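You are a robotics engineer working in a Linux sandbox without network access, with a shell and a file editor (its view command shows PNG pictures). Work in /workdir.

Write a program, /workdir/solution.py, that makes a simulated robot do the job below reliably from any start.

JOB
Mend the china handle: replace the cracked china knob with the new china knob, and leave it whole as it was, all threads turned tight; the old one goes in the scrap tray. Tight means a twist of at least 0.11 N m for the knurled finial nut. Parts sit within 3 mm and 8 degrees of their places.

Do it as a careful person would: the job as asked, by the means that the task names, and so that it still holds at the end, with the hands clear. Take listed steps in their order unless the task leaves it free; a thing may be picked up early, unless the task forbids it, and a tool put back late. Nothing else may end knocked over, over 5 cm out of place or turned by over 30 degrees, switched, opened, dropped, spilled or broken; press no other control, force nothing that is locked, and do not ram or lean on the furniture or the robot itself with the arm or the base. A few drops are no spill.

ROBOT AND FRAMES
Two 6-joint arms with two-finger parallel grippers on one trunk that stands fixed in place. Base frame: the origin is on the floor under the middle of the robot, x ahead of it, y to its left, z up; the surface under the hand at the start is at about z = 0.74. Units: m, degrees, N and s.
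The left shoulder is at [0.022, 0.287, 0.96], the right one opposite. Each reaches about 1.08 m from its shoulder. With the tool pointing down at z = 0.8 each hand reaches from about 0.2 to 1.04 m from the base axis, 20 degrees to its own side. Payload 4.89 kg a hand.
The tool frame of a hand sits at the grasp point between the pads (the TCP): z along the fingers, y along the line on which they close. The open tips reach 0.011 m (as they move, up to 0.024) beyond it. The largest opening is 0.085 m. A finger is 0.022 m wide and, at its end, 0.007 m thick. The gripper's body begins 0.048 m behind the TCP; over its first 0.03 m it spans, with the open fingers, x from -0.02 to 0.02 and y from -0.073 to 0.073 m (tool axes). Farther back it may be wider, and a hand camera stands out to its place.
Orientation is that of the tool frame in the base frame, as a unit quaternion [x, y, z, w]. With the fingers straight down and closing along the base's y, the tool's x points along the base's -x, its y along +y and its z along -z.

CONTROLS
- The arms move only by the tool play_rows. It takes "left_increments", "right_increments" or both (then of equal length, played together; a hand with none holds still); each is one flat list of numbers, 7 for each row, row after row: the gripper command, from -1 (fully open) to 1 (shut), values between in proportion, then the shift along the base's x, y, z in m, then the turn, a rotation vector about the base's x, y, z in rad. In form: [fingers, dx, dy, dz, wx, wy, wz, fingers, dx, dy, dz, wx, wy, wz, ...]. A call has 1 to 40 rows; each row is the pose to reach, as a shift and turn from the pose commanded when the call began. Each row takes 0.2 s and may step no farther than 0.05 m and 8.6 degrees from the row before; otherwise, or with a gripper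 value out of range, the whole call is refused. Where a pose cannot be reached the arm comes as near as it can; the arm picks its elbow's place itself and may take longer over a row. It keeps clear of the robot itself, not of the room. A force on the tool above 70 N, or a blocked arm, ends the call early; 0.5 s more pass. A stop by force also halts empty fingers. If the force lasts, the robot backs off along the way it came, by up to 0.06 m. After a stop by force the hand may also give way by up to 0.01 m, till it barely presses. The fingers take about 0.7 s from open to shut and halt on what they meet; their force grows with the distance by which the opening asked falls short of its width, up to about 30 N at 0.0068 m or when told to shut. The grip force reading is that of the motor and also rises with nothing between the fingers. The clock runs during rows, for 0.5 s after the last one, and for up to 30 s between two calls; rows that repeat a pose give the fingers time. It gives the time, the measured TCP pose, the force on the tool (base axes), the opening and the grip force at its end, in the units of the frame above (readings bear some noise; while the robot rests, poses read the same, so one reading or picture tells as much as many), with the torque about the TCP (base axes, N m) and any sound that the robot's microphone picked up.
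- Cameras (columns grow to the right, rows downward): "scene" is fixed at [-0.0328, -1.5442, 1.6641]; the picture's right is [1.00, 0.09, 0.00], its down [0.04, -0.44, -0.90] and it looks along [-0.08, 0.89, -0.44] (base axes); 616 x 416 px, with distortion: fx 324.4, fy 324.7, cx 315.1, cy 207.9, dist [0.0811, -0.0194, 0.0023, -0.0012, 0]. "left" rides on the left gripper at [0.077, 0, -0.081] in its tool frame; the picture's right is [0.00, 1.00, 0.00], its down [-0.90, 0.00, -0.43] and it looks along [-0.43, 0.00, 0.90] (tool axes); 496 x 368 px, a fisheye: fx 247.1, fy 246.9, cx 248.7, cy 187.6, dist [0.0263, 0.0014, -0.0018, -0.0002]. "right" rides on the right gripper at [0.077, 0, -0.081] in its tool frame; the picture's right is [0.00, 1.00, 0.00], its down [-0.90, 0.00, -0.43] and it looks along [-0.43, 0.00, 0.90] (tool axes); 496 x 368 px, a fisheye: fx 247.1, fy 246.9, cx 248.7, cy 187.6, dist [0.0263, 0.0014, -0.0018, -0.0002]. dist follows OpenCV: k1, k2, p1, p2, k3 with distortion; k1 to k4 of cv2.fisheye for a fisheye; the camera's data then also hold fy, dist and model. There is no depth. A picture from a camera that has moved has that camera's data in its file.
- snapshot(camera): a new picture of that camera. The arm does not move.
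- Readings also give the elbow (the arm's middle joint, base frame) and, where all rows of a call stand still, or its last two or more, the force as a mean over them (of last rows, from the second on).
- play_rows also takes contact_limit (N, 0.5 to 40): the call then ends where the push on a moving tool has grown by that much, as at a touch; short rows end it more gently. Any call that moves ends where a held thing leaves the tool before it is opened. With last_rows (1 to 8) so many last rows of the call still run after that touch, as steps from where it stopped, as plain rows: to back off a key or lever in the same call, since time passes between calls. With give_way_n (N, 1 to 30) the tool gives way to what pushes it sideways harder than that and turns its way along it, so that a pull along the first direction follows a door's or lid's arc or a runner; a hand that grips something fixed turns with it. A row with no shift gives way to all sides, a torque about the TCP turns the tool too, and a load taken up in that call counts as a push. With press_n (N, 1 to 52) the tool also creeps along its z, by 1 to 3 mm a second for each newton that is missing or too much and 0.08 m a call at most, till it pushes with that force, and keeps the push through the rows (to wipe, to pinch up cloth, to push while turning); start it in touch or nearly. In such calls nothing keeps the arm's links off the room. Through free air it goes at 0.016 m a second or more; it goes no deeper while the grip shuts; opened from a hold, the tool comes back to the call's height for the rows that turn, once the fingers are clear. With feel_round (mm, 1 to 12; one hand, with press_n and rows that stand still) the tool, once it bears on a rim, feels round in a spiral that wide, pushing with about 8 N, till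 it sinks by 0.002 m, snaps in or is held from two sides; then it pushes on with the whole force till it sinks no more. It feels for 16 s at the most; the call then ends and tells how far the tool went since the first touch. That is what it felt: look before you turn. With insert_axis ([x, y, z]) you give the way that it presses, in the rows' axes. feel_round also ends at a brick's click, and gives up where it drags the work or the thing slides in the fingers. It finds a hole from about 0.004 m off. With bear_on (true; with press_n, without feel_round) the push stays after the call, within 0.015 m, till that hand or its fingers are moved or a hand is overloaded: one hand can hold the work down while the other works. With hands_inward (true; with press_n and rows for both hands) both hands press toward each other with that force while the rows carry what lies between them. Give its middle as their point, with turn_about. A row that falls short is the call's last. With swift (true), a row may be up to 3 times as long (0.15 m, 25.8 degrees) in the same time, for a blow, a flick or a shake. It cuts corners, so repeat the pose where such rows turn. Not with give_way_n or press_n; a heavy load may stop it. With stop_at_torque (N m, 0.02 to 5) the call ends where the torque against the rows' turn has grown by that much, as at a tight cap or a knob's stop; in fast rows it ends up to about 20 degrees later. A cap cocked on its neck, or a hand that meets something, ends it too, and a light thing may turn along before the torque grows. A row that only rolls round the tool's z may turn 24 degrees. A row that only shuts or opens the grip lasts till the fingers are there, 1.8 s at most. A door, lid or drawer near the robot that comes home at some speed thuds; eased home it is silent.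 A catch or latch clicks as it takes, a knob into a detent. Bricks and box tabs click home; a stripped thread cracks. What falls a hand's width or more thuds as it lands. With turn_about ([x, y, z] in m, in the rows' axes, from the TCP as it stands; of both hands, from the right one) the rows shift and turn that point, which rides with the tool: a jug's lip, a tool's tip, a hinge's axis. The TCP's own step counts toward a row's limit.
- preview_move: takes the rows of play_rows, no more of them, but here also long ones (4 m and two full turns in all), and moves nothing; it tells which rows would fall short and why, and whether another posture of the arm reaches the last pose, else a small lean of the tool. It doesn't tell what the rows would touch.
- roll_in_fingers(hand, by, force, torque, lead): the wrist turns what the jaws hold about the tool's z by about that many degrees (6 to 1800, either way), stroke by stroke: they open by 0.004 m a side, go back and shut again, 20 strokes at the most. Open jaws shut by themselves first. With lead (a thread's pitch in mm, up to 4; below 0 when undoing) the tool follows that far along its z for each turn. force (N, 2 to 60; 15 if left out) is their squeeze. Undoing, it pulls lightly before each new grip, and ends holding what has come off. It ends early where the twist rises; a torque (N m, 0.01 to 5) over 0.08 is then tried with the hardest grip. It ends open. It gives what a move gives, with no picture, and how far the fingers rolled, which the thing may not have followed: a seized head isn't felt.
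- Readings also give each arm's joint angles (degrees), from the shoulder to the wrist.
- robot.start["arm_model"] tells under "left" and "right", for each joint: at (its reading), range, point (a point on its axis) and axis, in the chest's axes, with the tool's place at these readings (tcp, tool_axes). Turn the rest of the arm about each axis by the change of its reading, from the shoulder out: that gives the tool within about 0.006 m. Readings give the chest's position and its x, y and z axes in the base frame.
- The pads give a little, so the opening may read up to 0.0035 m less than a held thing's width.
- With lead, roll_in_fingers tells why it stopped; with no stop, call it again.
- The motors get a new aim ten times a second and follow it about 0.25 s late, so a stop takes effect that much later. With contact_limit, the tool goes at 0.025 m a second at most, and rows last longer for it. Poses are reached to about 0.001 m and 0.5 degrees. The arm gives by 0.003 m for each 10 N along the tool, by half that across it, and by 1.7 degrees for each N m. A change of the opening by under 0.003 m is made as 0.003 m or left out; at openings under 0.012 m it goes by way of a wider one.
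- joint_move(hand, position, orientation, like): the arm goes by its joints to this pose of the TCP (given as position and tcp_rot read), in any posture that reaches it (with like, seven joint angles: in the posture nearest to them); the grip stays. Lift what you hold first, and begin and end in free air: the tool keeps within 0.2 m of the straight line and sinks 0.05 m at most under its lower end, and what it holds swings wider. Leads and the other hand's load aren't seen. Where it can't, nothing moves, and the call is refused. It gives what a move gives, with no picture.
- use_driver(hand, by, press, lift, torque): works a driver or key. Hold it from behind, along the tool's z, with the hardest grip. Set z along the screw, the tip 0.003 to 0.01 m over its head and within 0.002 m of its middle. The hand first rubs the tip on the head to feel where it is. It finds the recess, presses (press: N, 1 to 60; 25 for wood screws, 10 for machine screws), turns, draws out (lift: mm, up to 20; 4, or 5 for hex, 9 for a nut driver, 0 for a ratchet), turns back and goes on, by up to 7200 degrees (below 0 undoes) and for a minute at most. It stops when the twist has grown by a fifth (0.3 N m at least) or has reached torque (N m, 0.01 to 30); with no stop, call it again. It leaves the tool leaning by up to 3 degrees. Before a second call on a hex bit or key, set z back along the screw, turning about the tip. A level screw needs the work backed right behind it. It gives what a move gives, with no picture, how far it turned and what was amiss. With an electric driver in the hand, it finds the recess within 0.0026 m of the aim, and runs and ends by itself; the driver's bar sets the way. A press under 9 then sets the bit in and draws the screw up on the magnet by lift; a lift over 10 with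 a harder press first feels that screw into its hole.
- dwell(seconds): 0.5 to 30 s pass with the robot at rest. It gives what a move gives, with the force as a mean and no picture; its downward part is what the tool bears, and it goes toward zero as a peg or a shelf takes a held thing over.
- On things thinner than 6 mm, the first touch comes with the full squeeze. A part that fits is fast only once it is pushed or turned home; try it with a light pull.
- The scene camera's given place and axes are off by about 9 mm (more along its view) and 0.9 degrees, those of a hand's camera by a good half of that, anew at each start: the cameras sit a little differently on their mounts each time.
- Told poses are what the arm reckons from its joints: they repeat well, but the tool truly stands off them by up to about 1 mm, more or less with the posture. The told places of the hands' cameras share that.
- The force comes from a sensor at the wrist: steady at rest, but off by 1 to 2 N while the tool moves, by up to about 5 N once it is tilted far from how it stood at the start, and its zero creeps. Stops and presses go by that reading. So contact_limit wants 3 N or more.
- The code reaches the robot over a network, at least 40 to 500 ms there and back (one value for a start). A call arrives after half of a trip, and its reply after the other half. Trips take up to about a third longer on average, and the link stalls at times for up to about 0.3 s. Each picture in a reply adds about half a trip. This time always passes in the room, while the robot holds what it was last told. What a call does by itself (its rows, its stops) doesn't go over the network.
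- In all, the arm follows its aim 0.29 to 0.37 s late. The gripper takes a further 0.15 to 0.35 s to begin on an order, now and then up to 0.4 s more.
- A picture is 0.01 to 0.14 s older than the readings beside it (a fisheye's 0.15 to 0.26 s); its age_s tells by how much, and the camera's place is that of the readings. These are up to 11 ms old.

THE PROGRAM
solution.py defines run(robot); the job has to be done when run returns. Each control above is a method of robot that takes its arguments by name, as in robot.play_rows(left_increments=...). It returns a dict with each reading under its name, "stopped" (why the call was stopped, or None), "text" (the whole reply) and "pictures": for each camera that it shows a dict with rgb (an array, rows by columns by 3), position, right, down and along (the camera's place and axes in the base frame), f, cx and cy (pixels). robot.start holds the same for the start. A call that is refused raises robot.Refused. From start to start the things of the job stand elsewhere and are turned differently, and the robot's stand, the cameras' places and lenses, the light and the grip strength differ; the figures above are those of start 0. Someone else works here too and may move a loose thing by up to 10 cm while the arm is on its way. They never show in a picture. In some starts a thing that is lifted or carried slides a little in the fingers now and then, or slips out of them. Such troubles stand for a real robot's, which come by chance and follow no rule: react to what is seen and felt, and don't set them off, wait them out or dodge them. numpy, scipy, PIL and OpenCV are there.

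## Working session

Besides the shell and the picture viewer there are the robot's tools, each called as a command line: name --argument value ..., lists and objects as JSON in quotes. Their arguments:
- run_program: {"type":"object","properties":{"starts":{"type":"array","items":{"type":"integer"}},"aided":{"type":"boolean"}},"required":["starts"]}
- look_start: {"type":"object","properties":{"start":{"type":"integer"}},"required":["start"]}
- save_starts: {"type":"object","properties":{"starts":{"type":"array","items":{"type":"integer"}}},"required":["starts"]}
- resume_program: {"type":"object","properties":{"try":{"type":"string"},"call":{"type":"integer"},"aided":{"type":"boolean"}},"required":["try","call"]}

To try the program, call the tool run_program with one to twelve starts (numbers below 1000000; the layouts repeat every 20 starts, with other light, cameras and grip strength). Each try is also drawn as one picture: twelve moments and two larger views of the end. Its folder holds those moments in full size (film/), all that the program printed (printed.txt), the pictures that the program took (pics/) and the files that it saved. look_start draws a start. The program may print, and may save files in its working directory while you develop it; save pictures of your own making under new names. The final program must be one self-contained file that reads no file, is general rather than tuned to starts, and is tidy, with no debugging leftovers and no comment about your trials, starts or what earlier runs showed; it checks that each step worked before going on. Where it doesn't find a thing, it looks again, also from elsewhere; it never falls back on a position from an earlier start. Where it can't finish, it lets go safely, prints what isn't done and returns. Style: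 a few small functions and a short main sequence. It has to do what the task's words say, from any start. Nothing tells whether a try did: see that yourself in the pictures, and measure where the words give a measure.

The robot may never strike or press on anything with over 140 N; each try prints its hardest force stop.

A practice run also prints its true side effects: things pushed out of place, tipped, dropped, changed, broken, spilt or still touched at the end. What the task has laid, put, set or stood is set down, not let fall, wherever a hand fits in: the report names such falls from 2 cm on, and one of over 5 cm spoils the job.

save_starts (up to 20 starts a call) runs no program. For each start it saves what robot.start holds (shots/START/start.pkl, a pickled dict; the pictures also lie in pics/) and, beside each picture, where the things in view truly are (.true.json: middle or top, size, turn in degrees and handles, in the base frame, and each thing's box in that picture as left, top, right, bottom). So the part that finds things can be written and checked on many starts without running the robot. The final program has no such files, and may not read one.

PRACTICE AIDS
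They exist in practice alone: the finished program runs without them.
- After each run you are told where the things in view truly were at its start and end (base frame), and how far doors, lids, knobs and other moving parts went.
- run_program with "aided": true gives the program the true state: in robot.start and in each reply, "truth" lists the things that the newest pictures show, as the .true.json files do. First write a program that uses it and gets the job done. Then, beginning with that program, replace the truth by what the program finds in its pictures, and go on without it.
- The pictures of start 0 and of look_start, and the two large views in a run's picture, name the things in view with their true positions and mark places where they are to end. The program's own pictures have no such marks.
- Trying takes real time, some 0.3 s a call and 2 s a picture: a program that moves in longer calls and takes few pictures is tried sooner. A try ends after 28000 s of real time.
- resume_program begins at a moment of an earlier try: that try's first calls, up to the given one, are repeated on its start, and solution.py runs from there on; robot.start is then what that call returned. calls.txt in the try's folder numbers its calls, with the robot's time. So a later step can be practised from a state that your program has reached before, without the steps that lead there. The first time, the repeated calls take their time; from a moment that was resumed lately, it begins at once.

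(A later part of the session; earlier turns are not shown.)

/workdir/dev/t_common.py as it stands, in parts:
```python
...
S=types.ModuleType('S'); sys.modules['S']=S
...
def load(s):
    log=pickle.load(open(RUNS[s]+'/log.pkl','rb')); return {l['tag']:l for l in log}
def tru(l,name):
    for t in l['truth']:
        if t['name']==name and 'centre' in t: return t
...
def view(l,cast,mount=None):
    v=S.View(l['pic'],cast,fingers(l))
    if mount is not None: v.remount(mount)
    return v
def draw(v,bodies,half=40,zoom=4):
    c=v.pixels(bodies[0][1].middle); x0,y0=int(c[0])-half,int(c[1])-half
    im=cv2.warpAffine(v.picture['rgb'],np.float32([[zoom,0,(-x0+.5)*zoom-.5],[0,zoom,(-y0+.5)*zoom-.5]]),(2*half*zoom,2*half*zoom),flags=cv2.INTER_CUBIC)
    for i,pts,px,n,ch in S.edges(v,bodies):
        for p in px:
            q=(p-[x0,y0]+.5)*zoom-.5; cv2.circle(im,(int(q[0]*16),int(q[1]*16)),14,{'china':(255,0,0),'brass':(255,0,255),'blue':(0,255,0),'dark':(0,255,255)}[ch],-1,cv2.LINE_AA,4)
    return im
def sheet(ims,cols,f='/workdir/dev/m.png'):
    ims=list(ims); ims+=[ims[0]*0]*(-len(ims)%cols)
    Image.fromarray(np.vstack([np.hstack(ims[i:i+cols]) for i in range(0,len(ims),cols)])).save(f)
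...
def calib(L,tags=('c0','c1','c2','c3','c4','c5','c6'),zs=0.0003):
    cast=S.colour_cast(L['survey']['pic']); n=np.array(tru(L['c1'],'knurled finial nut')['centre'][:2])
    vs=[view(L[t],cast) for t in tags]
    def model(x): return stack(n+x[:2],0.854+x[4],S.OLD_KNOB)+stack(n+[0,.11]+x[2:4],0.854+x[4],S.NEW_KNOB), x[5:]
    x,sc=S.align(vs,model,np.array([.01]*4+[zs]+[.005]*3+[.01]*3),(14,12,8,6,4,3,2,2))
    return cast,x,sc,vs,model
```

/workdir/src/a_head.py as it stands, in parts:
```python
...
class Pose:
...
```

View /workdir/dev/m.png

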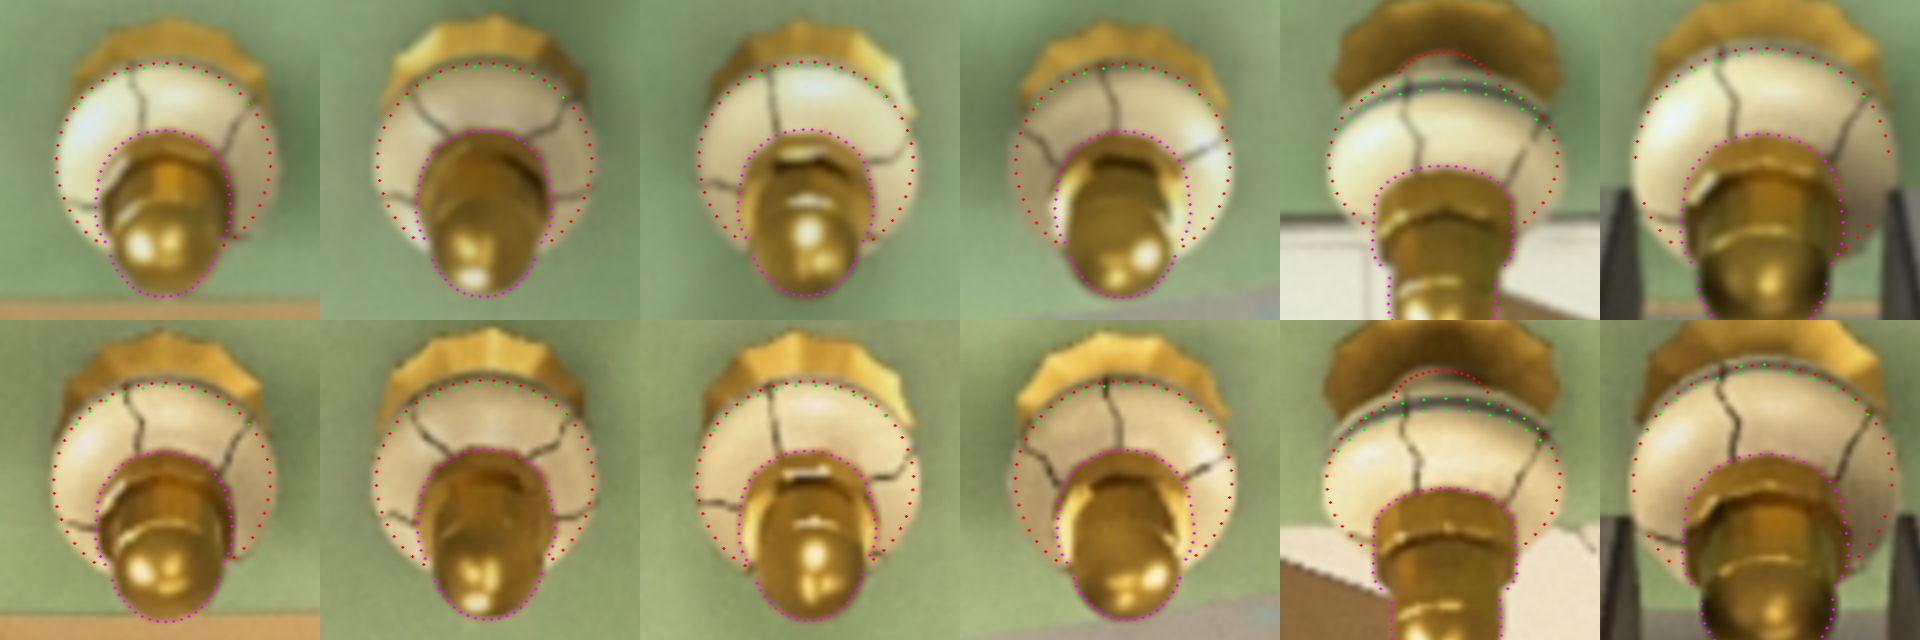

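```bash
cd /workdir; ls; ls src dev runs; cat src/a_head.py; cat src/b_vis.py
```

```text
dev
pics
runs
shots
solution.py
src
start0
dev:
aid1.py
cam.py
col1.py
ex1.py
ex10.py
ex2.py
ex3.py
ex4.py
ex5.py
ex6.py
ex7.py
ex8.py
ex9.py
inh.py
lib.py
m.png
m2.png
m_left0.png
m_left1.png
m_right0.png
m_right1.png
m_scene0.png
m_scene1.png
mont.py
summ.py
t_cal.py
t_common.py

runs:
002_start0
003_start0
004_start0
005_start0
006_start0
007_start0
008_start1
008_start19
009_start0
010_start0
011_start0
012_start0
012_start1
012_start2
012_start3
012_start4
012_start5
012_start6
012_start7
012_start8
012_start9
013_start1
014_start4
015_start10
015_start2
015_start3
015_start5
015_start6
015_start7
015_start8
015_start9
016_start11
016_start12
016_start13
016_start14
016_start15
016_start16
016_start17
016_start18
016_start19
016_start20

src:
a_head.py
b_vis.py
"""Mend the china handle: swap the cracked knob for the new one and do the nut up tight.

The right hand does the work. Its camera finds each part by fitting the part's known outline to
pictures from two sides; heights, the stud and the twist are felt. Lengths are in metres.
"""
from dataclasses import dataclass

import cv2
import numpy as np
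from scipy.spatial.transform import Rotation

UP = np.array([0.0, 0.0, 1.0])
TABLE = 0.74                                # height of the bench top
BOARD_THICKNESS = 0.009
FRONT_HEIGHT = 0.114                        # the drawer's front above the bench
FRONT_HALF = np.array([0.116, 0.045])       # half its length and width
KNOB_SPAN = 0.055                           # each knob from the front's middle
STUD_HEIGHT = 0.046                         # the stud's end above the front
PITCH_MM = 1.0
TIGHT = 0.11                                # N m


class Trouble(Exception):
    """A step did not work and may be tried again."""


def unit(v):
    return v / (np.linalg.norm(v, axis=-1, keepdims=True) + 1e-12)


def tilt_of(axis):
    return np.degrees(np.arccos(np.clip(axis[2], -1, 1)))


def heading(degrees):
    return np.array([np.cos(np.radians(degrees)), np.sin(np.radians(degrees)), 0.0])


def turn_onto(a, b):
    """The rotation vector of the shortest turn from direction a to direction b."""
    across = np.cross(a, b)
    if np.linalg.norm(across) < 1e-9:
        across = np.array([1e-9, 0.0, 0.0])
    return unit(across * 1e6) * np.arccos(np.clip(a @ b, -1, 1))


# ---------------------------------------------------------------- the parts

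def rings(*profile):
    """Points on circles about z, given as (radius, height) in mm."""
    angle = np.linspace(0, 2 * np.pi, 36, endpoint=False)
    return np.array([[r * np.cos(a), r * np.sin(a), h] for r, h in profile for a in angle]) / 1000


@dataclass(eq=False)
class Part:
    """A body of revolution about z, with its origin at the middle of the place to grip."""
    name: str
    stuff: str          # "china" or "brass"
    pieces: list        # convex pieces of its shape
    marks: list         # (ring, the same ring shifted off the mark, surface normal, colour channel)
    width: float
    foot: float         # from the origin down to its underside
    seat: float         # its underside above the drawer's front, once fitted
    bite: float         # how far the fingertips pass the origin


def china_knob(name):
    head = rings((8.5, -10.3), (17.0, -4.3), (18.9, -1.6), (19.2, 0.5), (18.5, 3.4), (16.4, 6.2),
                 (12.0, 8.5), (6.0, 9.5))
    neck = rings((8.6, -17.5), (8.0, -10.3))
    marks = [(rings((19.2, 1.0)), rings((19.2, 2.0)), (1, 0.1), "blue"),
             (rings((19.0, -1.5)), rings((19.0, -2.5)), (1, -0.2), "blue"),
             (rings((3.1, 9.5)), rings((4.1, 9.5)), (0, 1), "dark"),
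             (rings((3.1, -17.5)), rings((4.1, -17.5)), (0, -1), "dark")]
    return Part(name, "china", [head, neck], marks, 0.039, 0.0175, 0.003, 0.0065)


NEW_KNOB = china_knob("new knob")
OLD_KNOB = china_knob("cracked knob")
COLLAR = Part("collar", "brass", [rings((11.1, -4), (11.1, 4))], [], 0.023, 0.004, 0.030, 0.0028)
NUT = Part("nut", "brass", [rings((8.2, -7), (8.2, 4), (6.8, 7.4), (4.8, 9.6), (2, 10.9))], [],
           0.017, 0.007, 0.038, 0.0052)


@dataclass
class Pose:
    middle: np.ndarray
    axis: np.ndarray
    score: float = 0.0

    def place(self, points):
        return Rotation.from_rotvec(turn_onto(UP, self.axis)).apply(points) + self.middle


# ---------------------------------------------------------------- pictures

def colour_cast(picture):
    """The camera's tint, taken from the grey bench that fills much of the picture."""
    rgb = picture["rgb"].reshape(-1, 3).astype(np.float32)
    rgb = rgb[(rgb.min(1) > 50) & (rgb.max(1) < 235)]
    tint = rgb / rgb.mean(1, keepdims=True)
    return np.median(tint[np.ptp(tint, axis=1) < 0.25], axis=0)


class View:
    """A hand camera's picture, split into channels in which each material stands out."""

    def __init__(self, picture, cast, fingers=()):
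        self.picture = picture
        self.fingers = fingers
        self.axes = np.column_stack([picture["right"], picture["down"], picture["along"]])
        self.remount(np.zeros(6))
        self.rgb = cv2.GaussianBlur(picture["rgb"].astype(np.float32), (0, 0), 0.7) / np.float32(cast)
        r, g, b = cv2.split(self.rgb)
        total = r + g + b + 40
        self.channel = {"china": np.log(b + 0.7 * np.maximum(b - r, 0) + 25),
                        "brass": 2.5 * (np.minimum(r, 1.3 * g) - b) / total,
                        "blue": 4 * np.maximum(b - r, 0) / total,
                        "dark": -np.log(total),
                        "green": (g - np.maximum(r, b)) / total,
                        "red": (r - 1.7 * np.maximum(g, b)) / total}

    def remount(self, mount):
        """Apply the camera's error on its mount: a shift and a turn in its own axes."""
        self.eye = self.picture["position"] + self.axes @ mount[:3]
        self.frame = self.axes @ Rotation.from_rotvec(mount[3:]).as_matrix()

    def _bent(self, angle):
        return angle * np.polyval([*self.picture["dist"][::-1], 1], angle ** 2)

    def pixels(self, points):
        p, seen = self.picture, (points - self.eye) @ self.frame
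        off = np.hypot(seen[..., 0], seen[..., 1]) + 1e-12
        scale = self._bent(np.minimum(np.arctan2(off, seen[..., 2]), 1.6)) / off
        return seen[..., :2] * scale[..., None] * [p["f"], p["fy"]] + [p["cx"], p["cy"]]

    def on_level(self, pixels, height):
        """Where the pixels' rays meet a level plane."""
        p = self.picture
        xy = (pixels - [p["cx"], p["cy"]]) / [p["f"], p["fy"]]
        off = angle = np.linalg.norm(xy, axis=1) + 1e-12
        for _ in range(6):
            angle = angle * off / self._bent(angle)
        rays = np.column_stack([unit(xy) * np.sin(angle)[:, None], np.cos(angle)]) @ self.frame.T
        return self.eye + rays * (height - self.eye[2]) / np.minimum(rays[:, 2:], -0.05)

    def sample(self, name, pixels):
        return cv2.remap(self.channel[name], pixels.astype(np.float32), None, cv2.INTER_LINEAR,
                         borderMode=cv2.BORDER_REPLICATE)

    def shows(self, pixels):
        """Which pixels lie within the lens's circle and clear of the fingers."""
        size = np.array(self.rgb.shape[1::-1])
        clear = ((pixels > 4) & (pixels < size - 5)).all(-1)
        clear &= np.linalg.norm(pixels - size / 2, axis=-1) < 0.5 * size[0]
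        for corners in self.fingers:
            clear &= ~within(hull_of(self.pixels(corners))[1], pixels, 1.5)
        return clear


def hull_of(pixels):
    order = cv2.convexHull(pixels.astype(np.float32), returnPoints=False)[:, 0]
    return order, pixels[order]


def outward(polygon):
    side = unit(np.roll(polygon, -1, 0) - polygon)
    return np.column_stack([side[:, 1], -side[:, 0]])


def within(polygon, pixels, margin):
    normals = outward(polygon)
    return (pixels @ normals.T - (polygon * normals).sum(1) < margin).all(-1)


# ---------------------------------------------------------------- fitting outlines to pictures

def silhouette(points, order, polygon):
    """Evenly spaced points round a convex piece's outline, with their normals in the picture."""
    ends = np.cumsum(np.linalg.norm(np.roll(polygon, -1, 0) - polygon, axis=1))
    at = np.linspace(0, ends[-1], 48, endpoint=False)
    side = np.searchsorted(ends, at, side="right")
    starts = np.r_[0, ends[:-1]]
    share = ((at - starts[side]) / (ends - starts)[side])[:, None]
    between = points[order[side]] * (1 - share) + points[np.roll(order, -1)[side]] * share
    return between, outward(polygon)[side]


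def edges(view, bodies):
    """The edges that a view should show: (body's index, points on it, normals, channel)."""
    pieces = []
    for index, (part, pose) in enumerate(bodies):
        for points in part.pieces:
            placed = pose.place(points)
            pieces.append((index, part, points, np.linalg.norm(placed.mean(0) - view.eye),
                           *hull_of(view.pixels(placed))))
    found = []
    for index, part, points, depth, order, polygon in pieces:
        hiders = [p[5] for p in pieces if p[5] is not polygon and (p[3] < depth or p[1].stuff == part.stuff)]
        found.append((index, *silhouette(points, order, polygon), part.stuff, hiders))
    for index, (part, pose) in enumerate(bodies):
        for ring, beside, (out, up), channel in part.marks:
            placed = pose.place(ring)
            normal = pose.place(out * unit(ring * [1, 1, 0]) + up * UP) - pose.middle
            facing = (unit(normal) * unit(view.eye - placed)).sum(1) > 0.25
            pixels = view.pixels(placed)
            normals = outward(pixels)
            normals = unit(normals + np.roll(normals, 1, 0))
            normals *= np.sign((normals * (view.pixels(pose.place(beside)) - pixels)).sum(1))[:, None]
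            found.append((index, ring[facing], normals[facing], channel, [p[5] for p in pieces if p[0] > index]))
    for index, points, normals, channel, hiders in found:
        if len(points):
            pixels = view.pixels(bodies[index][1].place(points))
            clear = view.shows(pixels)
            for polygon in hiders:
                clear &= ~within(polygon, pixels, 1.0)
            if clear.any():
                yield index, points[clear], pixels[clear], normals[clear], channel


def nearest_step(view, channel, pixels, normals, reach):
    """Along each normal, where the channel falls most steeply, and how clearly (0 to 1)."""
    offsets = np.arange(-reach - 1.5, reach + 1.6, 0.5)
    line = view.sample(channel, pixels[:, None] + normals[:, None] * offsets[:, None])
    fall = line[:, :-4] - line[:, 4:]
    offsets = offsets[2:-2]
    best = 1 + np.argmax((fall * np.exp(-0.5 * (offsets / reach) ** 2))[:, 1:-1], axis=1)
    before, peak, after = (fall[np.arange(len(best)), best + i] for i in (-1, 0, 1))
    between = np.clip(0.5 * (before - after) / np.minimum(before - 2 * peak + after, -1e-6), -1, 1)
    return offsets[best] + 0.5 * between, np.clip((peak - 0.02) / 0.13, 0, 1)


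def align(views, model, spread, reaches):
    """Fit the numbers of model(numbers) -> (bodies, mount or None), expected within spread of zero.

    Returns them with the share of the expected edges that the pictures show.
    """
    def arrange(numbers):
        bodies, mount = model(numbers)
        for view in views if mount is not None else ():
            view.remount(mount)
        return bodies

    def offsets(numbers):
        bodies = arrange(numbers)
        return np.concatenate([((view.pixels(bodies[index][1].place(points)) - pixels) * normals).sum(1)
                               for view, index, points, pixels, normals, _ in seen])

    numbers, score = np.zeros(len(spread)), 0.0
    for reach in reaches:
        bodies = arrange(numbers)
        seen = [(view, *edge) for view in views for edge in edges(view, bodies)]
        if sum(len(edge[2]) for edge in seen) < 12 * len(views):
            return numbers, 0.0
        wanted, clearness = np.hstack([nearest_step(view, channel, pixels, normals, reach)
                                       for view, _, _, pixels, normals, channel in seen])
        slopes = np.column_stack([offsets(numbers + step) for step in np.diag(spread * 1e-3)]) * 1e3
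        left = wanted
        for _ in range(4):
            weight = 0.5 * clearness / (1 + (left / (0.3 * reach)) ** 2) ** 2
            step = np.linalg.solve(slopes.T * weight @ slopes + np.eye(len(spread)),
                                   slopes.T * weight @ wanted - numbers / spread)
            left = wanted - slopes @ step
        numbers = numbers + step * spread
        score = np.mean(clearness * np.exp(-0.5 * left ** 2))
    arrange(numbers)
    return numbers, score


def fit_pose(views, part, guess, shift=(0.01, 0.01, 0.01), turn=0.4, reaches=(8, 6, 4, 3, 2, 2)):
    """The part's pose near a guess, which may be off by about shift and turn."""
    def pose_at(numbers):
        axis = unit(guess.place(np.r_[numbers[3:], 1.0]) - guess.middle)
        return Pose(guess.middle + numbers[:3], axis)

    numbers, score = align(views, lambda numbers: ([(part, pose_at(numbers))], None),
                           np.array([*shift, turn, turn]), reaches)
    pose = pose_at(numbers)
    pose.score = score
    return pose
```

```bash
cd /workdir; cat dev/lib.py; cat dev/aid1.py; cat dev/t_common.py; cat dev/t_cal.py; nproc; free -g
```

```text
import numpy as np, cv2
from scipy.spatial.transform import Rotation as Rot
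from PIL import Image
DOWN = Rot.from_quat([0,1,0,0])
def ori(yaw=0,pitch=0,roll=0):
    return Rot.from_euler('z',yaw,degrees=True)*Rot.from_euler('y',pitch,degrees=True)*Rot.from_euler('x',roll,degrees=True)*DOWN
class Arm:
    def __init__(s,robot,side):
        s.r=robot; s.side=side; s.last=robot.start
        s.p=np.array(robot.start[side+'_position'],float); s.R=Rot.from_quat(robot.start[side+'_tcp_rot']); s.g=-1.0
    def get(s,k): return np.array(s.last[s.side+'_'+k])
    def move(s,p=None,R=None,g=None,step=0.04,hold=0,**kw):
        p=s.p if p is None else np.array(p,float); R=s.R if R is None else R; g=s.g if g is None else g
        d=p-s.p; w=(R*s.R.inv()).as_rotvec()
        n=max(1,int(np.ceil(np.linalg.norm(d)/step)),int(np.ceil(np.degrees(np.linalg.norm(w))/8)))
        rows=[]
        for i in list(range(1,n+1))+[n]*hold: rows+=[g,*(d*i/n),*(w*i/n)]
        s.last=s.r.play_rows(**{s.side+'_increments':[float(v) for v in rows]},**kw)
        s.g=g
        if s.last['stopped']: s.sync()
        else: s.p=p; s.R=R
        return s.last
    def sync(s):
        s.p=s.get('position'); s.R=Rot.from_quat(s.get('tcp_rot'))
    def snap(s):
        return s.r.snapshot(camera=s.side)['pictures'][s.side]
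    def show(s,tag=''):
        l=s.last
        print(tag,'t',l['time_s'],'p',s.get('position'),'q',s.get('tcp_rot'),'F',s.get('ft_force'),'M',s.get('moment'),'open',s.get('opening'),s.get('gripper_force'),'stop',l['stopped'])
def truth(rep,name):
    for t in rep['truth']:
        if t['name']==name and 'centre' in t: return t
def G(w): return float(np.clip(1-2*w/0.085,-1,1))
def brief(r,side='right'):
    print(' | '.join(l for l in r['text'].split('\n') if not l.startswith(('left','chest','right_joint','right_elbow','right joints'))))
def tr(r,*names):
    for t in r.get('truth',[]):
        if 'centre' in t and t['name'] in names: print('  ',t['name'],t['centre'],t['yaw'],t['tilt'])
NUT,COL,OLD,NEW='knurled finial nut','brass collar','cracked china knob','china knob'
import pickle, traceback
def run(robot):
    R=Arm(robot,'right'); L=Arm(robot,'left'); log=[]; calls=[]; out=open('out.txt','w')
    def say(*a): print(*a,file=out,flush=True)
    known={}
    def note(r,tag):
        for t in r['truth']:
            if 'centre' in t: known[t['name']]=t
        calls.append(dict(tag=tag,t=R.last['time_s'],p=R.get('position'),q=R.get('tcp_rot'),opening=R.get('opening'),gf=R.get('gripper_force'),F=R.get('ft_force'),truth=r['truth'],stopped=r['stopped'],text=r['text']))
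    note(robot.start,'start')
    def sn(tag):
        r=robot.snapshot(camera='right'); note(r,tag)
        log.append(dict(tag=tag,pic=r['pictures']['right'],p=R.get('position'),q=R.get('tcp_rot'),opening=R.get('opening'),truth=r['truth'],joints=R.get('joint angles')))
        return r
    def mv(*a,**k):
        r=R.move(*a,**k); note(r,'move')
        if r['stopped'] and 'contact_limit' not in k and 'press_n' not in k: say('STOP',r['time_s'],r['stopped'])
        return r
    def roll(**k):
        r=robot.roll_in_fingers(hand='right',**k); R.last=r; R.sync(); note(r,'roll'); say('roll',k,r.get('fingers rolled'),r['stopped'],R.get('position'),R.get('opening'),R.get('gripper_force')); return r
    def C(n): return np.array(known[n]['centre'])
    def yawto(y):
        cur=R.get('joint angles'); y0=cur[0]-cur[6]
        if abs(y-y0)>150: mv(R=ori((y+y0)/2))
        mv(R=ori(y))
    def held(n,tag):
        sn(tag); d=R.R.inv().apply(C(n)-R.get('position'))*1000
        say(tag,R.last['time_s'],'inhand',d.round(1),'tilt',known[n]['tilt'],'open',R.get('opening'),R.get('gripper_force'))
        if R.get('opening')<0.01 or np.linalg.norm(d)>40:
            robot.dwell(seconds=2); sn('lost'); mv([*R.p[:2],1.05],g=-1); sn('lost'); say('LOST',n,known[n]); raise RuntimeError('lost')
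        return C(n)-R.get('position')
    def down(z,zfast):
        mv([*R.p[:2],zfast]); mv([*R.p[:2],z],step=0.001,contact_limit=4); return R.get('position')[2]
    try:
        x,y=C(NUT)[:2]
        L.move([0.40,0.60,1.15])
        mv([x-0.01,y-0.06,1.10]); r=sn('survey')
        mv([x,y+0.02,0.99],hold=1); sn('c0')
        mv([x,y,0.95],hold=1); sn('c1')
        mv([x,y,0.95],ori(-85),hold=1); sn('c2')
        mv([x,y,0.95],ori(0)); mv([x,y,0.95],ori(85),hold=1); sn('c3')
        mv([x,y,0.95],ori(170),hold=1); sn('c4')
        mv([x,y,0.95],ori(85)); mv([x-0.02,y,0.945],ori(0,-30),hold=1); sn('c5')
        mv([x,y,0.945],ori(0),g=G(0.032)); mv([x,y,0.918],hold=1); r=sn('c6')
        mv(g=1); sn('nut0'); say('grip',R.get('ft_force'),R.get('gripper_force'))
        for i in range(6):
            roll(by=-900,lead=-1.0)
            if R.get('opening')<0.02: break
        R.g=1; sn('nut1'); mv([*R.p[:2],0.94]); held(NUT,'nut2'); yawto(0); held(NUT,'nut3')
        mv([x-0.023,y+0.055,0.94]); held(NUT,'nut4'); say('z',down(0.87,0.888)); held(NUT,'nut5')
        mv(g=G(0.028),hold=2); mv([*R.p[:2],0.94]); sn('nutpark')
        s=C(COL); mv([*s[:2],0.94],g=G(0.036)); sn('col-1'); mv([*s[:2],0.9095],hold=1); mv(g=1); held(COL,'col0')
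        mv([*s[:2],0.935],step=0.01); held(COL,'col1'); mv([x+0.023,y+0.055,0.935]); held(COL,'col2'); say('z',down(0.87,0.887)); held(COL,'col3')
        mv(g=G(0.033),hold=2); mv([*R.p[:2],0.94]); sn('colpark')
        s=C(OLD); mv([*s[:2],0.94],g=G(0.055)); sn('old-1'); mv([*s[:2],0.891],hold=1); mv(g=1); held(OLD,'old0')
        mv([*s[:2],0.945],step=0.01); held(OLD,'old1'); t=C('scrap tray'); mv([*t[:2],0.945]); held(OLD,'old2'); t=C('scrap tray')
        ty=0 if t[1]<y-0.16 else 90
        mv([*t[:2],0.945],ori(ty)); say('z',down(0.77,0.795)); held(OLD,'old3'); mv(g=G(0.048),hold=2); mv([*R.p[:2],0.95]); sn('oldpark')
        c=C(NEW); mv([c[0]+0.02,c[1],0.98],ori(0),g=-1,hold=1); sn('k0'); c=C(NEW)
        mv([c[0],c[1],0.95],ori(80),hold=1); sn('k1'); c=C(NEW)
        dx=c[0]-x; dy=c[1]-y-0.055
        if np.hypot(max(abs(dx)-0.045,0),max(abs(dy)-0.116,0))>0.07:
            mv([c[0],c[1],0.84],ori(80),hold=1); sn('k2'); ky=0
        else: ky=180 if dx>0.06 and dy>-0.16 else 90
        if known[NEW]['tilt']>5: raise RuntimeError('tilted')
        yawto(ky); mv(g=G(0.055)); c=C(NEW); mv([*c[:2],c[2]+0.06],hold=1); sn('k3'); c=C(NEW); mv([*c[:2],c[2]+0.0205],hold=1); sn('k4'); mv(g=1); held(NEW,'new0')
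        mv([*c[:2],0.945]); held(NEW,'new1'); yawto(0); mv([x,y,0.945]); o=held(NEW,'new2')
        s=C('painted drawer')+[0,-0.055,0]
        def thread(n,o,ztouch,zhome):
            mv([*(s[:2]-o[:2]),ztouch+0.004],hold=1); mv([*R.p[:2],ztouch-0.008],step=0.001,contact_limit=4); say('touch',R.get('position'),R.last['stopped'] is not None)
            if R.last['stopped']:
                r=mv(hold=5,press_n=8,feel_round=4); R.sync(); say('feel',R.get('position'),r['stopped'])
            mv([*R.p[:2],zhome-0.004],step=0.003,contact_limit=4); say('home',R.get('position')); held(n,n+' home')
        thread(NEW,o,0.900+0.0135-o[2],0.8705-o[2]); mv(g=G(0.05),hold=2); mv([*R.p[:2],0.945]); sn('newon')
        c=C(COL); mv([*c[:2],0.94],g=G(0.034)); sn('col4'); c=C(COL); mv([*c[:2],0.8795],hold=1); sn('col5'); mv(g=1); held(COL,'col6'); mv([*c[:2],0.935]); mv([x,y,0.935]); o=held(COL,'col7')
        s=C('painted drawer')+[0,-0.055,0]
        thread(COL,o,0.904-o[2],0.888-o[2]); mv(g=G(0.034),hold=2); mv([*R.p[:2],0.945]); sn('colon')
        c=C(NUT); mv([*c[:2],0.94],g=G(0.03)); sn('nut6'); c=C(NUT); mv([*c[:2],0.880],hold=1); sn('nut7'); mv(g=1); held(NUT,'nut8'); mv([*c[:2],0.935]); mv([x,y,0.935]); o=held(NUT,'nut9')
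        s=C('painted drawer')+[0,-0.055,0]
        for d in [(0,0),(1,0),(-1,0),(0,1),(0,-1)]:
            mv([*(s[:2]-o[:2]+np.array(d)*0.0012),0.909-o[2]+0.003],hold=1); mv([*R.p[:2],0.909-o[2]-0.006],step=0.001,contact_limit=4); say('nut touch',d,R.get('position'),known[NUT]['centre'])
            if C(NUT)[2]<0.908: break
        held(NUT,'nut10')
        for i in range(4):
            r=roll(by=900,lead=1.0,torque=0.16); say(known[NUT])
            if r['stopped']: break
        R.g=G(0.026); mv([*R.p[:2],0.96]); sn('end'); say('done')
    except Exception:
        say(traceback.format_exc()[-200:])
    pickle.dump(log,open('log.pkl','wb')); pickle.dump(calls,open('calls.pkl','wb'))
import sys,pickle,glob,time,types,re
import numpy as np, cv2
from PIL import Image
S=types.ModuleType('S'); sys.modules['S']=S
exec(compile(''.join(open(f).read() for f in sorted(glob.glob('/workdir/src/*.py'))),'S','exec'),S.__dict__)
from scipy.spatial.transform import Rotation as Rot
np.set_printoptions(precision=1,suppress=True,linewidth=200)
RUNS={int(d.split('start')[1]):d for d in glob.glob('/workdir/runs/01[3456]_start*')}
def load(s):
    log=pickle.load(open(RUNS[s]+'/log.pkl','rb')); return {l['tag']:l for l in log}
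def tru(l,name):
    for t in l['truth']:
        if t['name']==name and 'centre' in t: return t
def fingers(l):
    w=float(l['opening']); tip=np.interp(w,[0,.016,.03,.038,.05,.06,.085],[.0243,.0246,.024,.0232,.0213,.0193,.0113]); R=Rot.from_quat(l['q']); out=[]
    for s in(-1,1):
        out.append(R.apply([[x,s*y,z] for x in(-.011,.011) for y in (w/2,w/2+.014) for z in(tip,tip-.04)])+l['p'])
    return out
def view(l,cast,mount=None):
    v=S.View(l['pic'],cast,fingers(l))
    if mount is not None: v.remount(mount)
    return v
def draw(v,bodies,half=40,zoom=4):
    c=v.pixels(bodies[0][1].middle); x0,y0=int(c[0])-half,int(c[1])-half
    im=cv2.warpAffine(v.picture['rgb'],np.float32([[zoom,0,(-x0+.5)*zoom-.5],[0,zoom,(-y0+.5)*zoom-.5]]),(2*half*zoom,2*half*zoom),flags=cv2.INTER_CUBIC)
    for i,pts,px,n,ch in S.edges(v,bodies):
        for p in px:
            q=(p-[x0,y0]+.5)*zoom-.5; cv2.circle(im,(int(q[0]*16),int(q[1]*16)),14,{'china':(255,0,0),'brass':(255,0,255),'blue':(0,255,0),'dark':(0,255,255)}[ch],-1,cv2.LINE_AA,4)
    return im
def sheet(ims,cols,f='/workdir/dev/m.png'):
    ims=list(ims); ims+=[ims[0]*0]*(-len(ims)%cols)
    Image.fromarray(np.vstack([np.hstack(ims[i:i+cols]) for i in range(0,len(ims),cols)])).save(f)
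def stack(xy,front,knob):
    return [(p,S.Pose(np.array([*xy,front+p.seat+p.foot]),S.UP)) for p in (knob,S.COLLAR,S.NUT)]
def calib(L,tags=('c0','c1','c2','c3','c4','c5','c6'),zs=0.0003):
    cast=S.colour_cast(L['survey']['pic']); n=np.array(tru(L['c1'],'knurled finial nut')['centre'][:2])
    vs=[view(L[t],cast) for t in tags]
    def model(x): return stack(n+x[:2],0.854+x[4],S.OLD_KNOB)+stack(n+[0,.11]+x[2:4],0.854+x[4],S.NEW_KNOB), x[5:]
    x,sc=S.align(vs,model,np.array([.01]*4+[zs]+[.005]*3+[.01]*3),(14,12,8,6,4,3,2,2))
    return cast,x,sc,vs,model
from t_common import *
for s in sorted(RUNS):
    L=load(s); t=time.time(); cast,x,sc,vs,model=calib(L,zs=.005)
    print(s,(x[:8]*1000),np.degrees(x[8:]),'%.2f'%sc,'%.1fs'%(time.time()-t))
    if s==4: ims=[draw(v,model(x)[0]) for v in vs[1:]]
    if s==7: ims+=[draw(v,model(x)[0]) for v in vs[1:]]
sheet(ims,6)
2
               total        used        free      shared  buff/cache   available
Mem:               3           0           3           0           0           3
Swap:              0           0           0
```

```bash
cd /workdir/dev; cat > v1.py <<'E'
from t_common import *
L=load(4); print(list(L))
sheet([L[t]['pic']['rgb'] for t in ('survey','c0','c1','c5','nutpark','colpark','oldpark','k0','k1')],3)
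for t in L['survey']['truth']: print(t)
E
python v1.py
```

```text
['survey', 'c0', 'c1', 'c2', 'c3', 'c4', 'c5', 'c6', 'nut0', 'nut1', 'nut2', 'nut3', 'nut4', 'nut5', 'nutpark', 'col-1', 'col0', 'col1', 'col2', 'col3', 'colpark', 'old-1', 'old0', 'old1', 'old2', 'old3', 'oldpark', 'k0', 'k1', 'k3', 'k4', 'new0', 'new1', 'new2', 'china knob home', 'newon', 'col4', 'col5', 'col6', 'col7', 'brass collar home', 'colon', 'nut6', 'nut7', 'nut8', 'nut9', 'nut10', 'end']
{'name': 'china knob', 'centre': [0.64, -0.005, 0.762], 'size': [0.039, 0.037, 0.027], 'yaw': -86.0, 'tilt': 0, 'foot_top_z': [0.749, 0.776]}
{'name': 'brass collar', 'centre': [0.56, 0.03, 0.888], 'size': [0.023, 0.022, 0.008], 'yaw': -90.0, 'tilt': 0, 'foot_top_z': [0.884, 0.892]}
{'name': 'knurled finial nut', 'centre': [0.56, 0.03, 0.901], 'size': [0.017, 0.016, 0.018], 'yaw': -90.0, 'tilt': 0, 'foot_top_z': [0.892, 0.91]}
{'name': 'cracked china knob', 'centre': [0.56, 0.03, 0.87], 'size': [0.039, 0.037, 0.027], 'yaw': -90.0, 'tilt': 0, 'foot_top_z': [0.857, 0.884]}
{'name': 'scrap tray', 'top': [0.611, -0.118, 0.753], 'size': [0.094, 0.079], 'yaw': 95.0}
{'name': 'painted drawer', 'centre': [0.56, 0.085, 0.829], 'size': [0.232, 0.09, 0.16], 'yaw': -90.0, 'tilt': 0, 'foot_top_z': [0.749, 0.909]}
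{'name': 'scrap tray', 'centre': [0.611, -0.118, 0.76], 'size': [0.1, 0.085, 0.022], 'yaw': 95.0, 'tilt': 0, 'foot_top_z': [0.749, 0.771]}
{'name': 'drawer work board', 'centre': [0.58, 0.05, 0.759], 'size': [0.56, 0.23, 0.039], 'yaw': -90.0, 'tilt': 0, 'foot_top_z': [0.74, 0.779]}
{'name': 'drawer knob leaflet', 'centre': [0.857, 0.066, 0.873], 'size': [0.42, 0.193, 0.265], 'yaw': -88.0, 'tilt': 0, 'foot_top_z': [0.74, 1.005]}
```

View /workdir/dev/m.png

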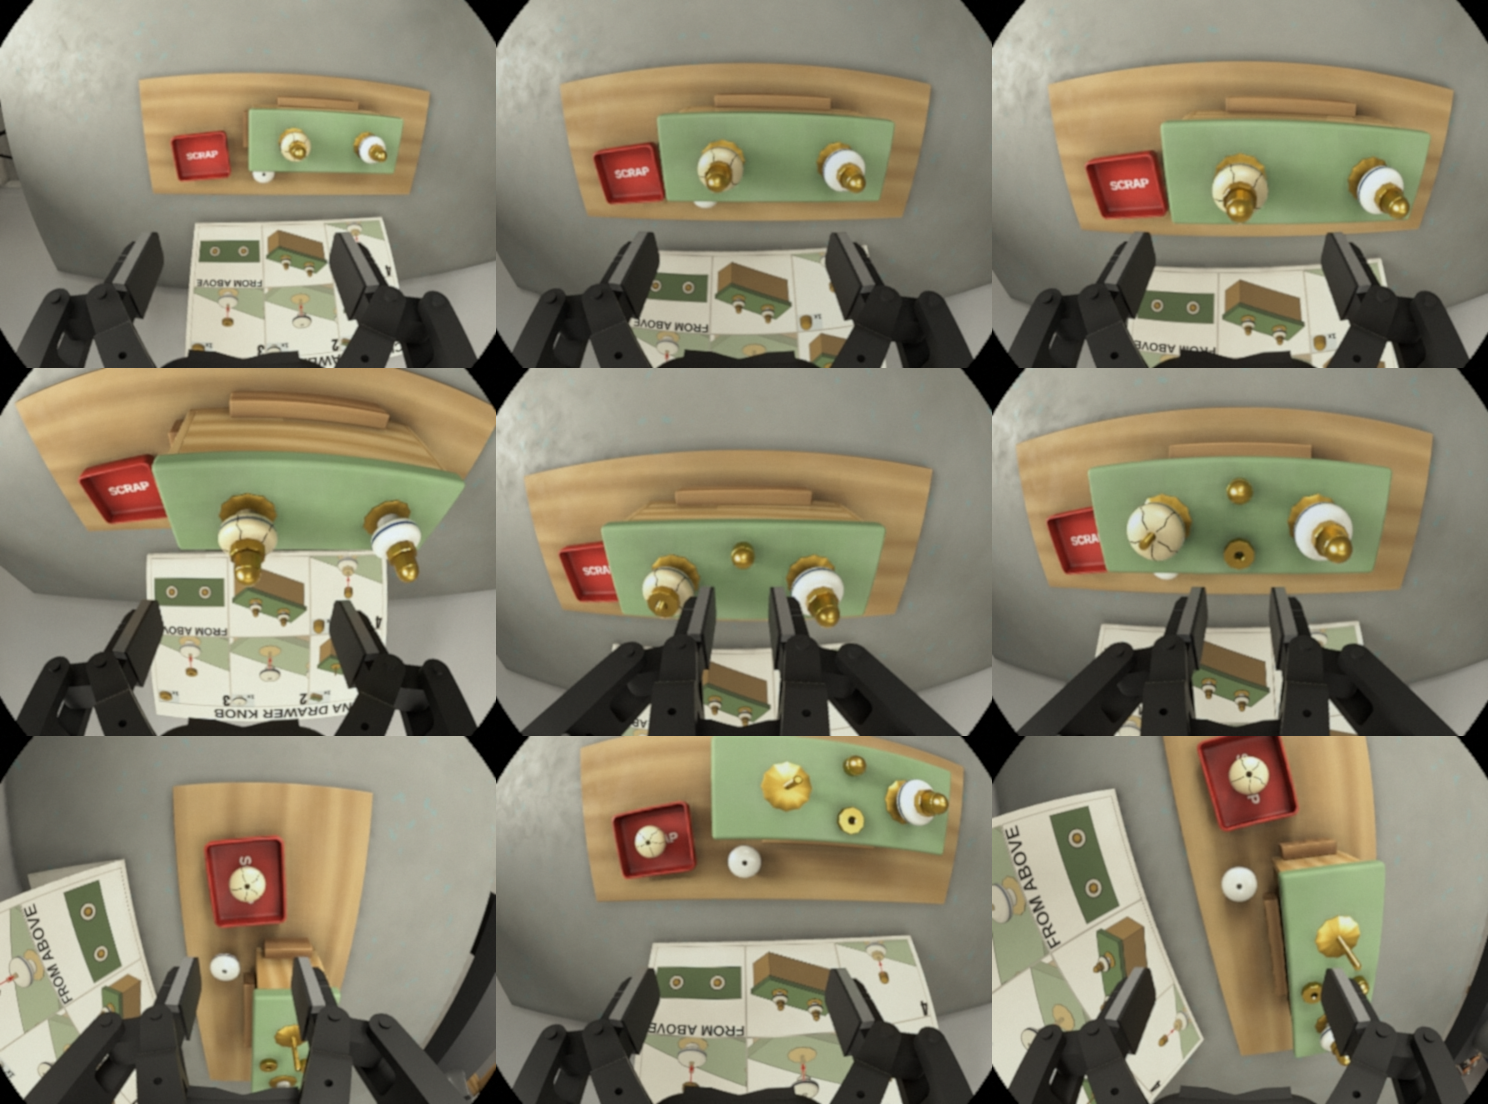

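```bash
cd /workdir/dev; cat ../runs/016_start11/out.txt | cut -c1-220 | head -50; cat > v2.py <<'E'
from t_common import *
ims=[]
for s in (11,13):
    L=load(s); cast,x,sc,vs,model=calib(L)
    ims+=[draw(vs[5],model(x)[0],half=45,zoom=4)]
    for tag,name,part in (('k3','china knob',S.NEW_KNOB),('new2','china knob',S.NEW_KNOB),('col7','brass collar',S.COLLAR),('nut9','knurled finial nut',S.NUT)):
        l=L[tag]; v=view(l,cast,x[5:]); t=tru(l,name); m=np.array(t['centre']); m[2]=t['foot_top_z'][0]+part.foot
        ims.append(draw(v,[(part,S.Pose(m,S.UP))],half=45,zoom=4))
sheet(ims,5)
E
python v2.py
```

```text
grip [ 0.  -0.5  0.5] 24.3
roll {'by': -900, 'lead': -1.0} -900.0 None [0.5598 0.0295 0.9212] 0.026 0.0
roll {'by': -900, 'lead': -1.0} -900.0 None [0.5597 0.0298 0.924 ] 0.026 0.0
roll {'by': -900, 'lead': -1.0} -540.0 it has come off its thread and is still held [0.5595 0.0298 0.9303] 0.0169 23.9
nut2 224.6 inhand [ 0.4 -0.3 18.1] tilt 2 open 0.0169 23.8
nut3 231.5 inhand [-0.5  0.3 17.7] tilt 1 open 0.0169 23.8
nut4 233.1 inhand [-1.2  0.1 17.7] tilt 1 open 0.0169 24.2
z 0.8811
nut5 237.6 inhand [-0.6  0.1 18.1] tilt 1 open 0.0169 23.6
col0 245.9 inhand [-0.  -0.1 21.5] tilt 0 open 0.0229 23.8
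col1 247.7 inhand [ 0.8  0.2 21.4] tilt 0 open 0.0229 23.7
col2 249.4 inhand [ 0.9  0.  21.4] tilt 0 open 0.0229 23.8
z 0.8794
col3 254.1 inhand [ 0.4 -0.4 21.4] tilt 0 open 0.0229 23.7
old0 263.9 inhand [ 0.8  0.5 20.4] tilt 1 open 0.0387 24.0
old1 266.3 inhand [ 0.6  0.6 21. ] tilt 1 open 0.0387 23.9
old2 268.6 inhand [ 0.3  0.4 21. ] tilt 1 open 0.0387 23.9
z 0.7874
old3 274.7 inhand [ 0.1 -0.1 20.4] tilt 1 open 0.0387 24.2
new0 297.0 inhand [ 0.  -0.3 19.7] tilt 1 open 0.0385 23.9
new1 299.3 inhand [ 0.8  0.  20. ] tilt 1 open 0.0385 23.4
new2 302.7 inhand [ 0.3 -0.3 20.3] tilt 1 open 0.0385 23.9
touch [0.5607 0.0298 0.9314] True
feel [0.559  0.0316 0.8899] stopped in row 6 (right hand): it sank and bears again, or is held from two sides; the commanded pose is now the measured one
home [0.5592 0.0311 0.8899]
china knob home 319.8 inhand [ 0.4  0.1 18.9] tilt 0 open 0.038 23.5
col6 329.5 inhand [ 0.4  0.  21.4] tilt 0 open 0.0229 23.6
col7 332.4 inhand [ 1.2 -0.2 21.4] tilt 0 open 0.0229 23.1
touch [0.5603 0.032  0.9177] False
home [0.5604 0.0316 0.9095]
brass collar home 339.4 inhand [ 0.6  0.6 21.5] tilt 0 open 0.0229 24.1
nut8 348.7 inhand [ 0.  -0.  17.1] tilt 0 open 0.0169 24.1
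nut9 351.6 inhand [ 0.8  0.5 16.7] tilt 0 open 0.0169 24.0
nut touch (0, 0) [0.5598 0.0308 0.9237] [0.56, 0.031, 0.907]
nut10 355.8 inhand [-0.1  0.3 16.7] tilt 0 open 0.0169 23.5
roll {'by': 900, 'lead': 1.0, 'torque': 0.16} 900.0 None [0.5591 0.0308 0.9211] 0.026 0.1
{'name': 'knurled finial nut', 'centre': [0.56, 0.03, 0.905], 'size': [0.017, 0.016, 0.018], 'yaw': 82.0, 'tilt': 0, 'foot_top_z': [0.895, 0.914]}
roll {'by': 900, 'lead': 1.0, 'torque': 0.16} 900.0 None [0.5605 0.0306 0.9179] 0.0265 0.0
{'name': 'knurled finial nut', 'centre': [0.56, 0.03, 0.902], 'size': [0.017, 0.016, 0.018], 'yaw': -108.0, 'tilt': 0, 'foot_top_z': [0.893, 0.911]}
roll {'by': 900, 'lead': 1.0, 'torque': 0.16} 360.0 the twist at the wrist rose to the torque asked for [0.5599 0.0307 0.9174] 0.0255 0.0
{'name': 'knurled finial nut', 'centre': [0.56, 0.03, 0.901], 'size': [0.017, 0.016, 0.018], 'yaw': -109.0, 'tilt': 0, 'foot_top_z': [0.892, 0.91]}
done
```

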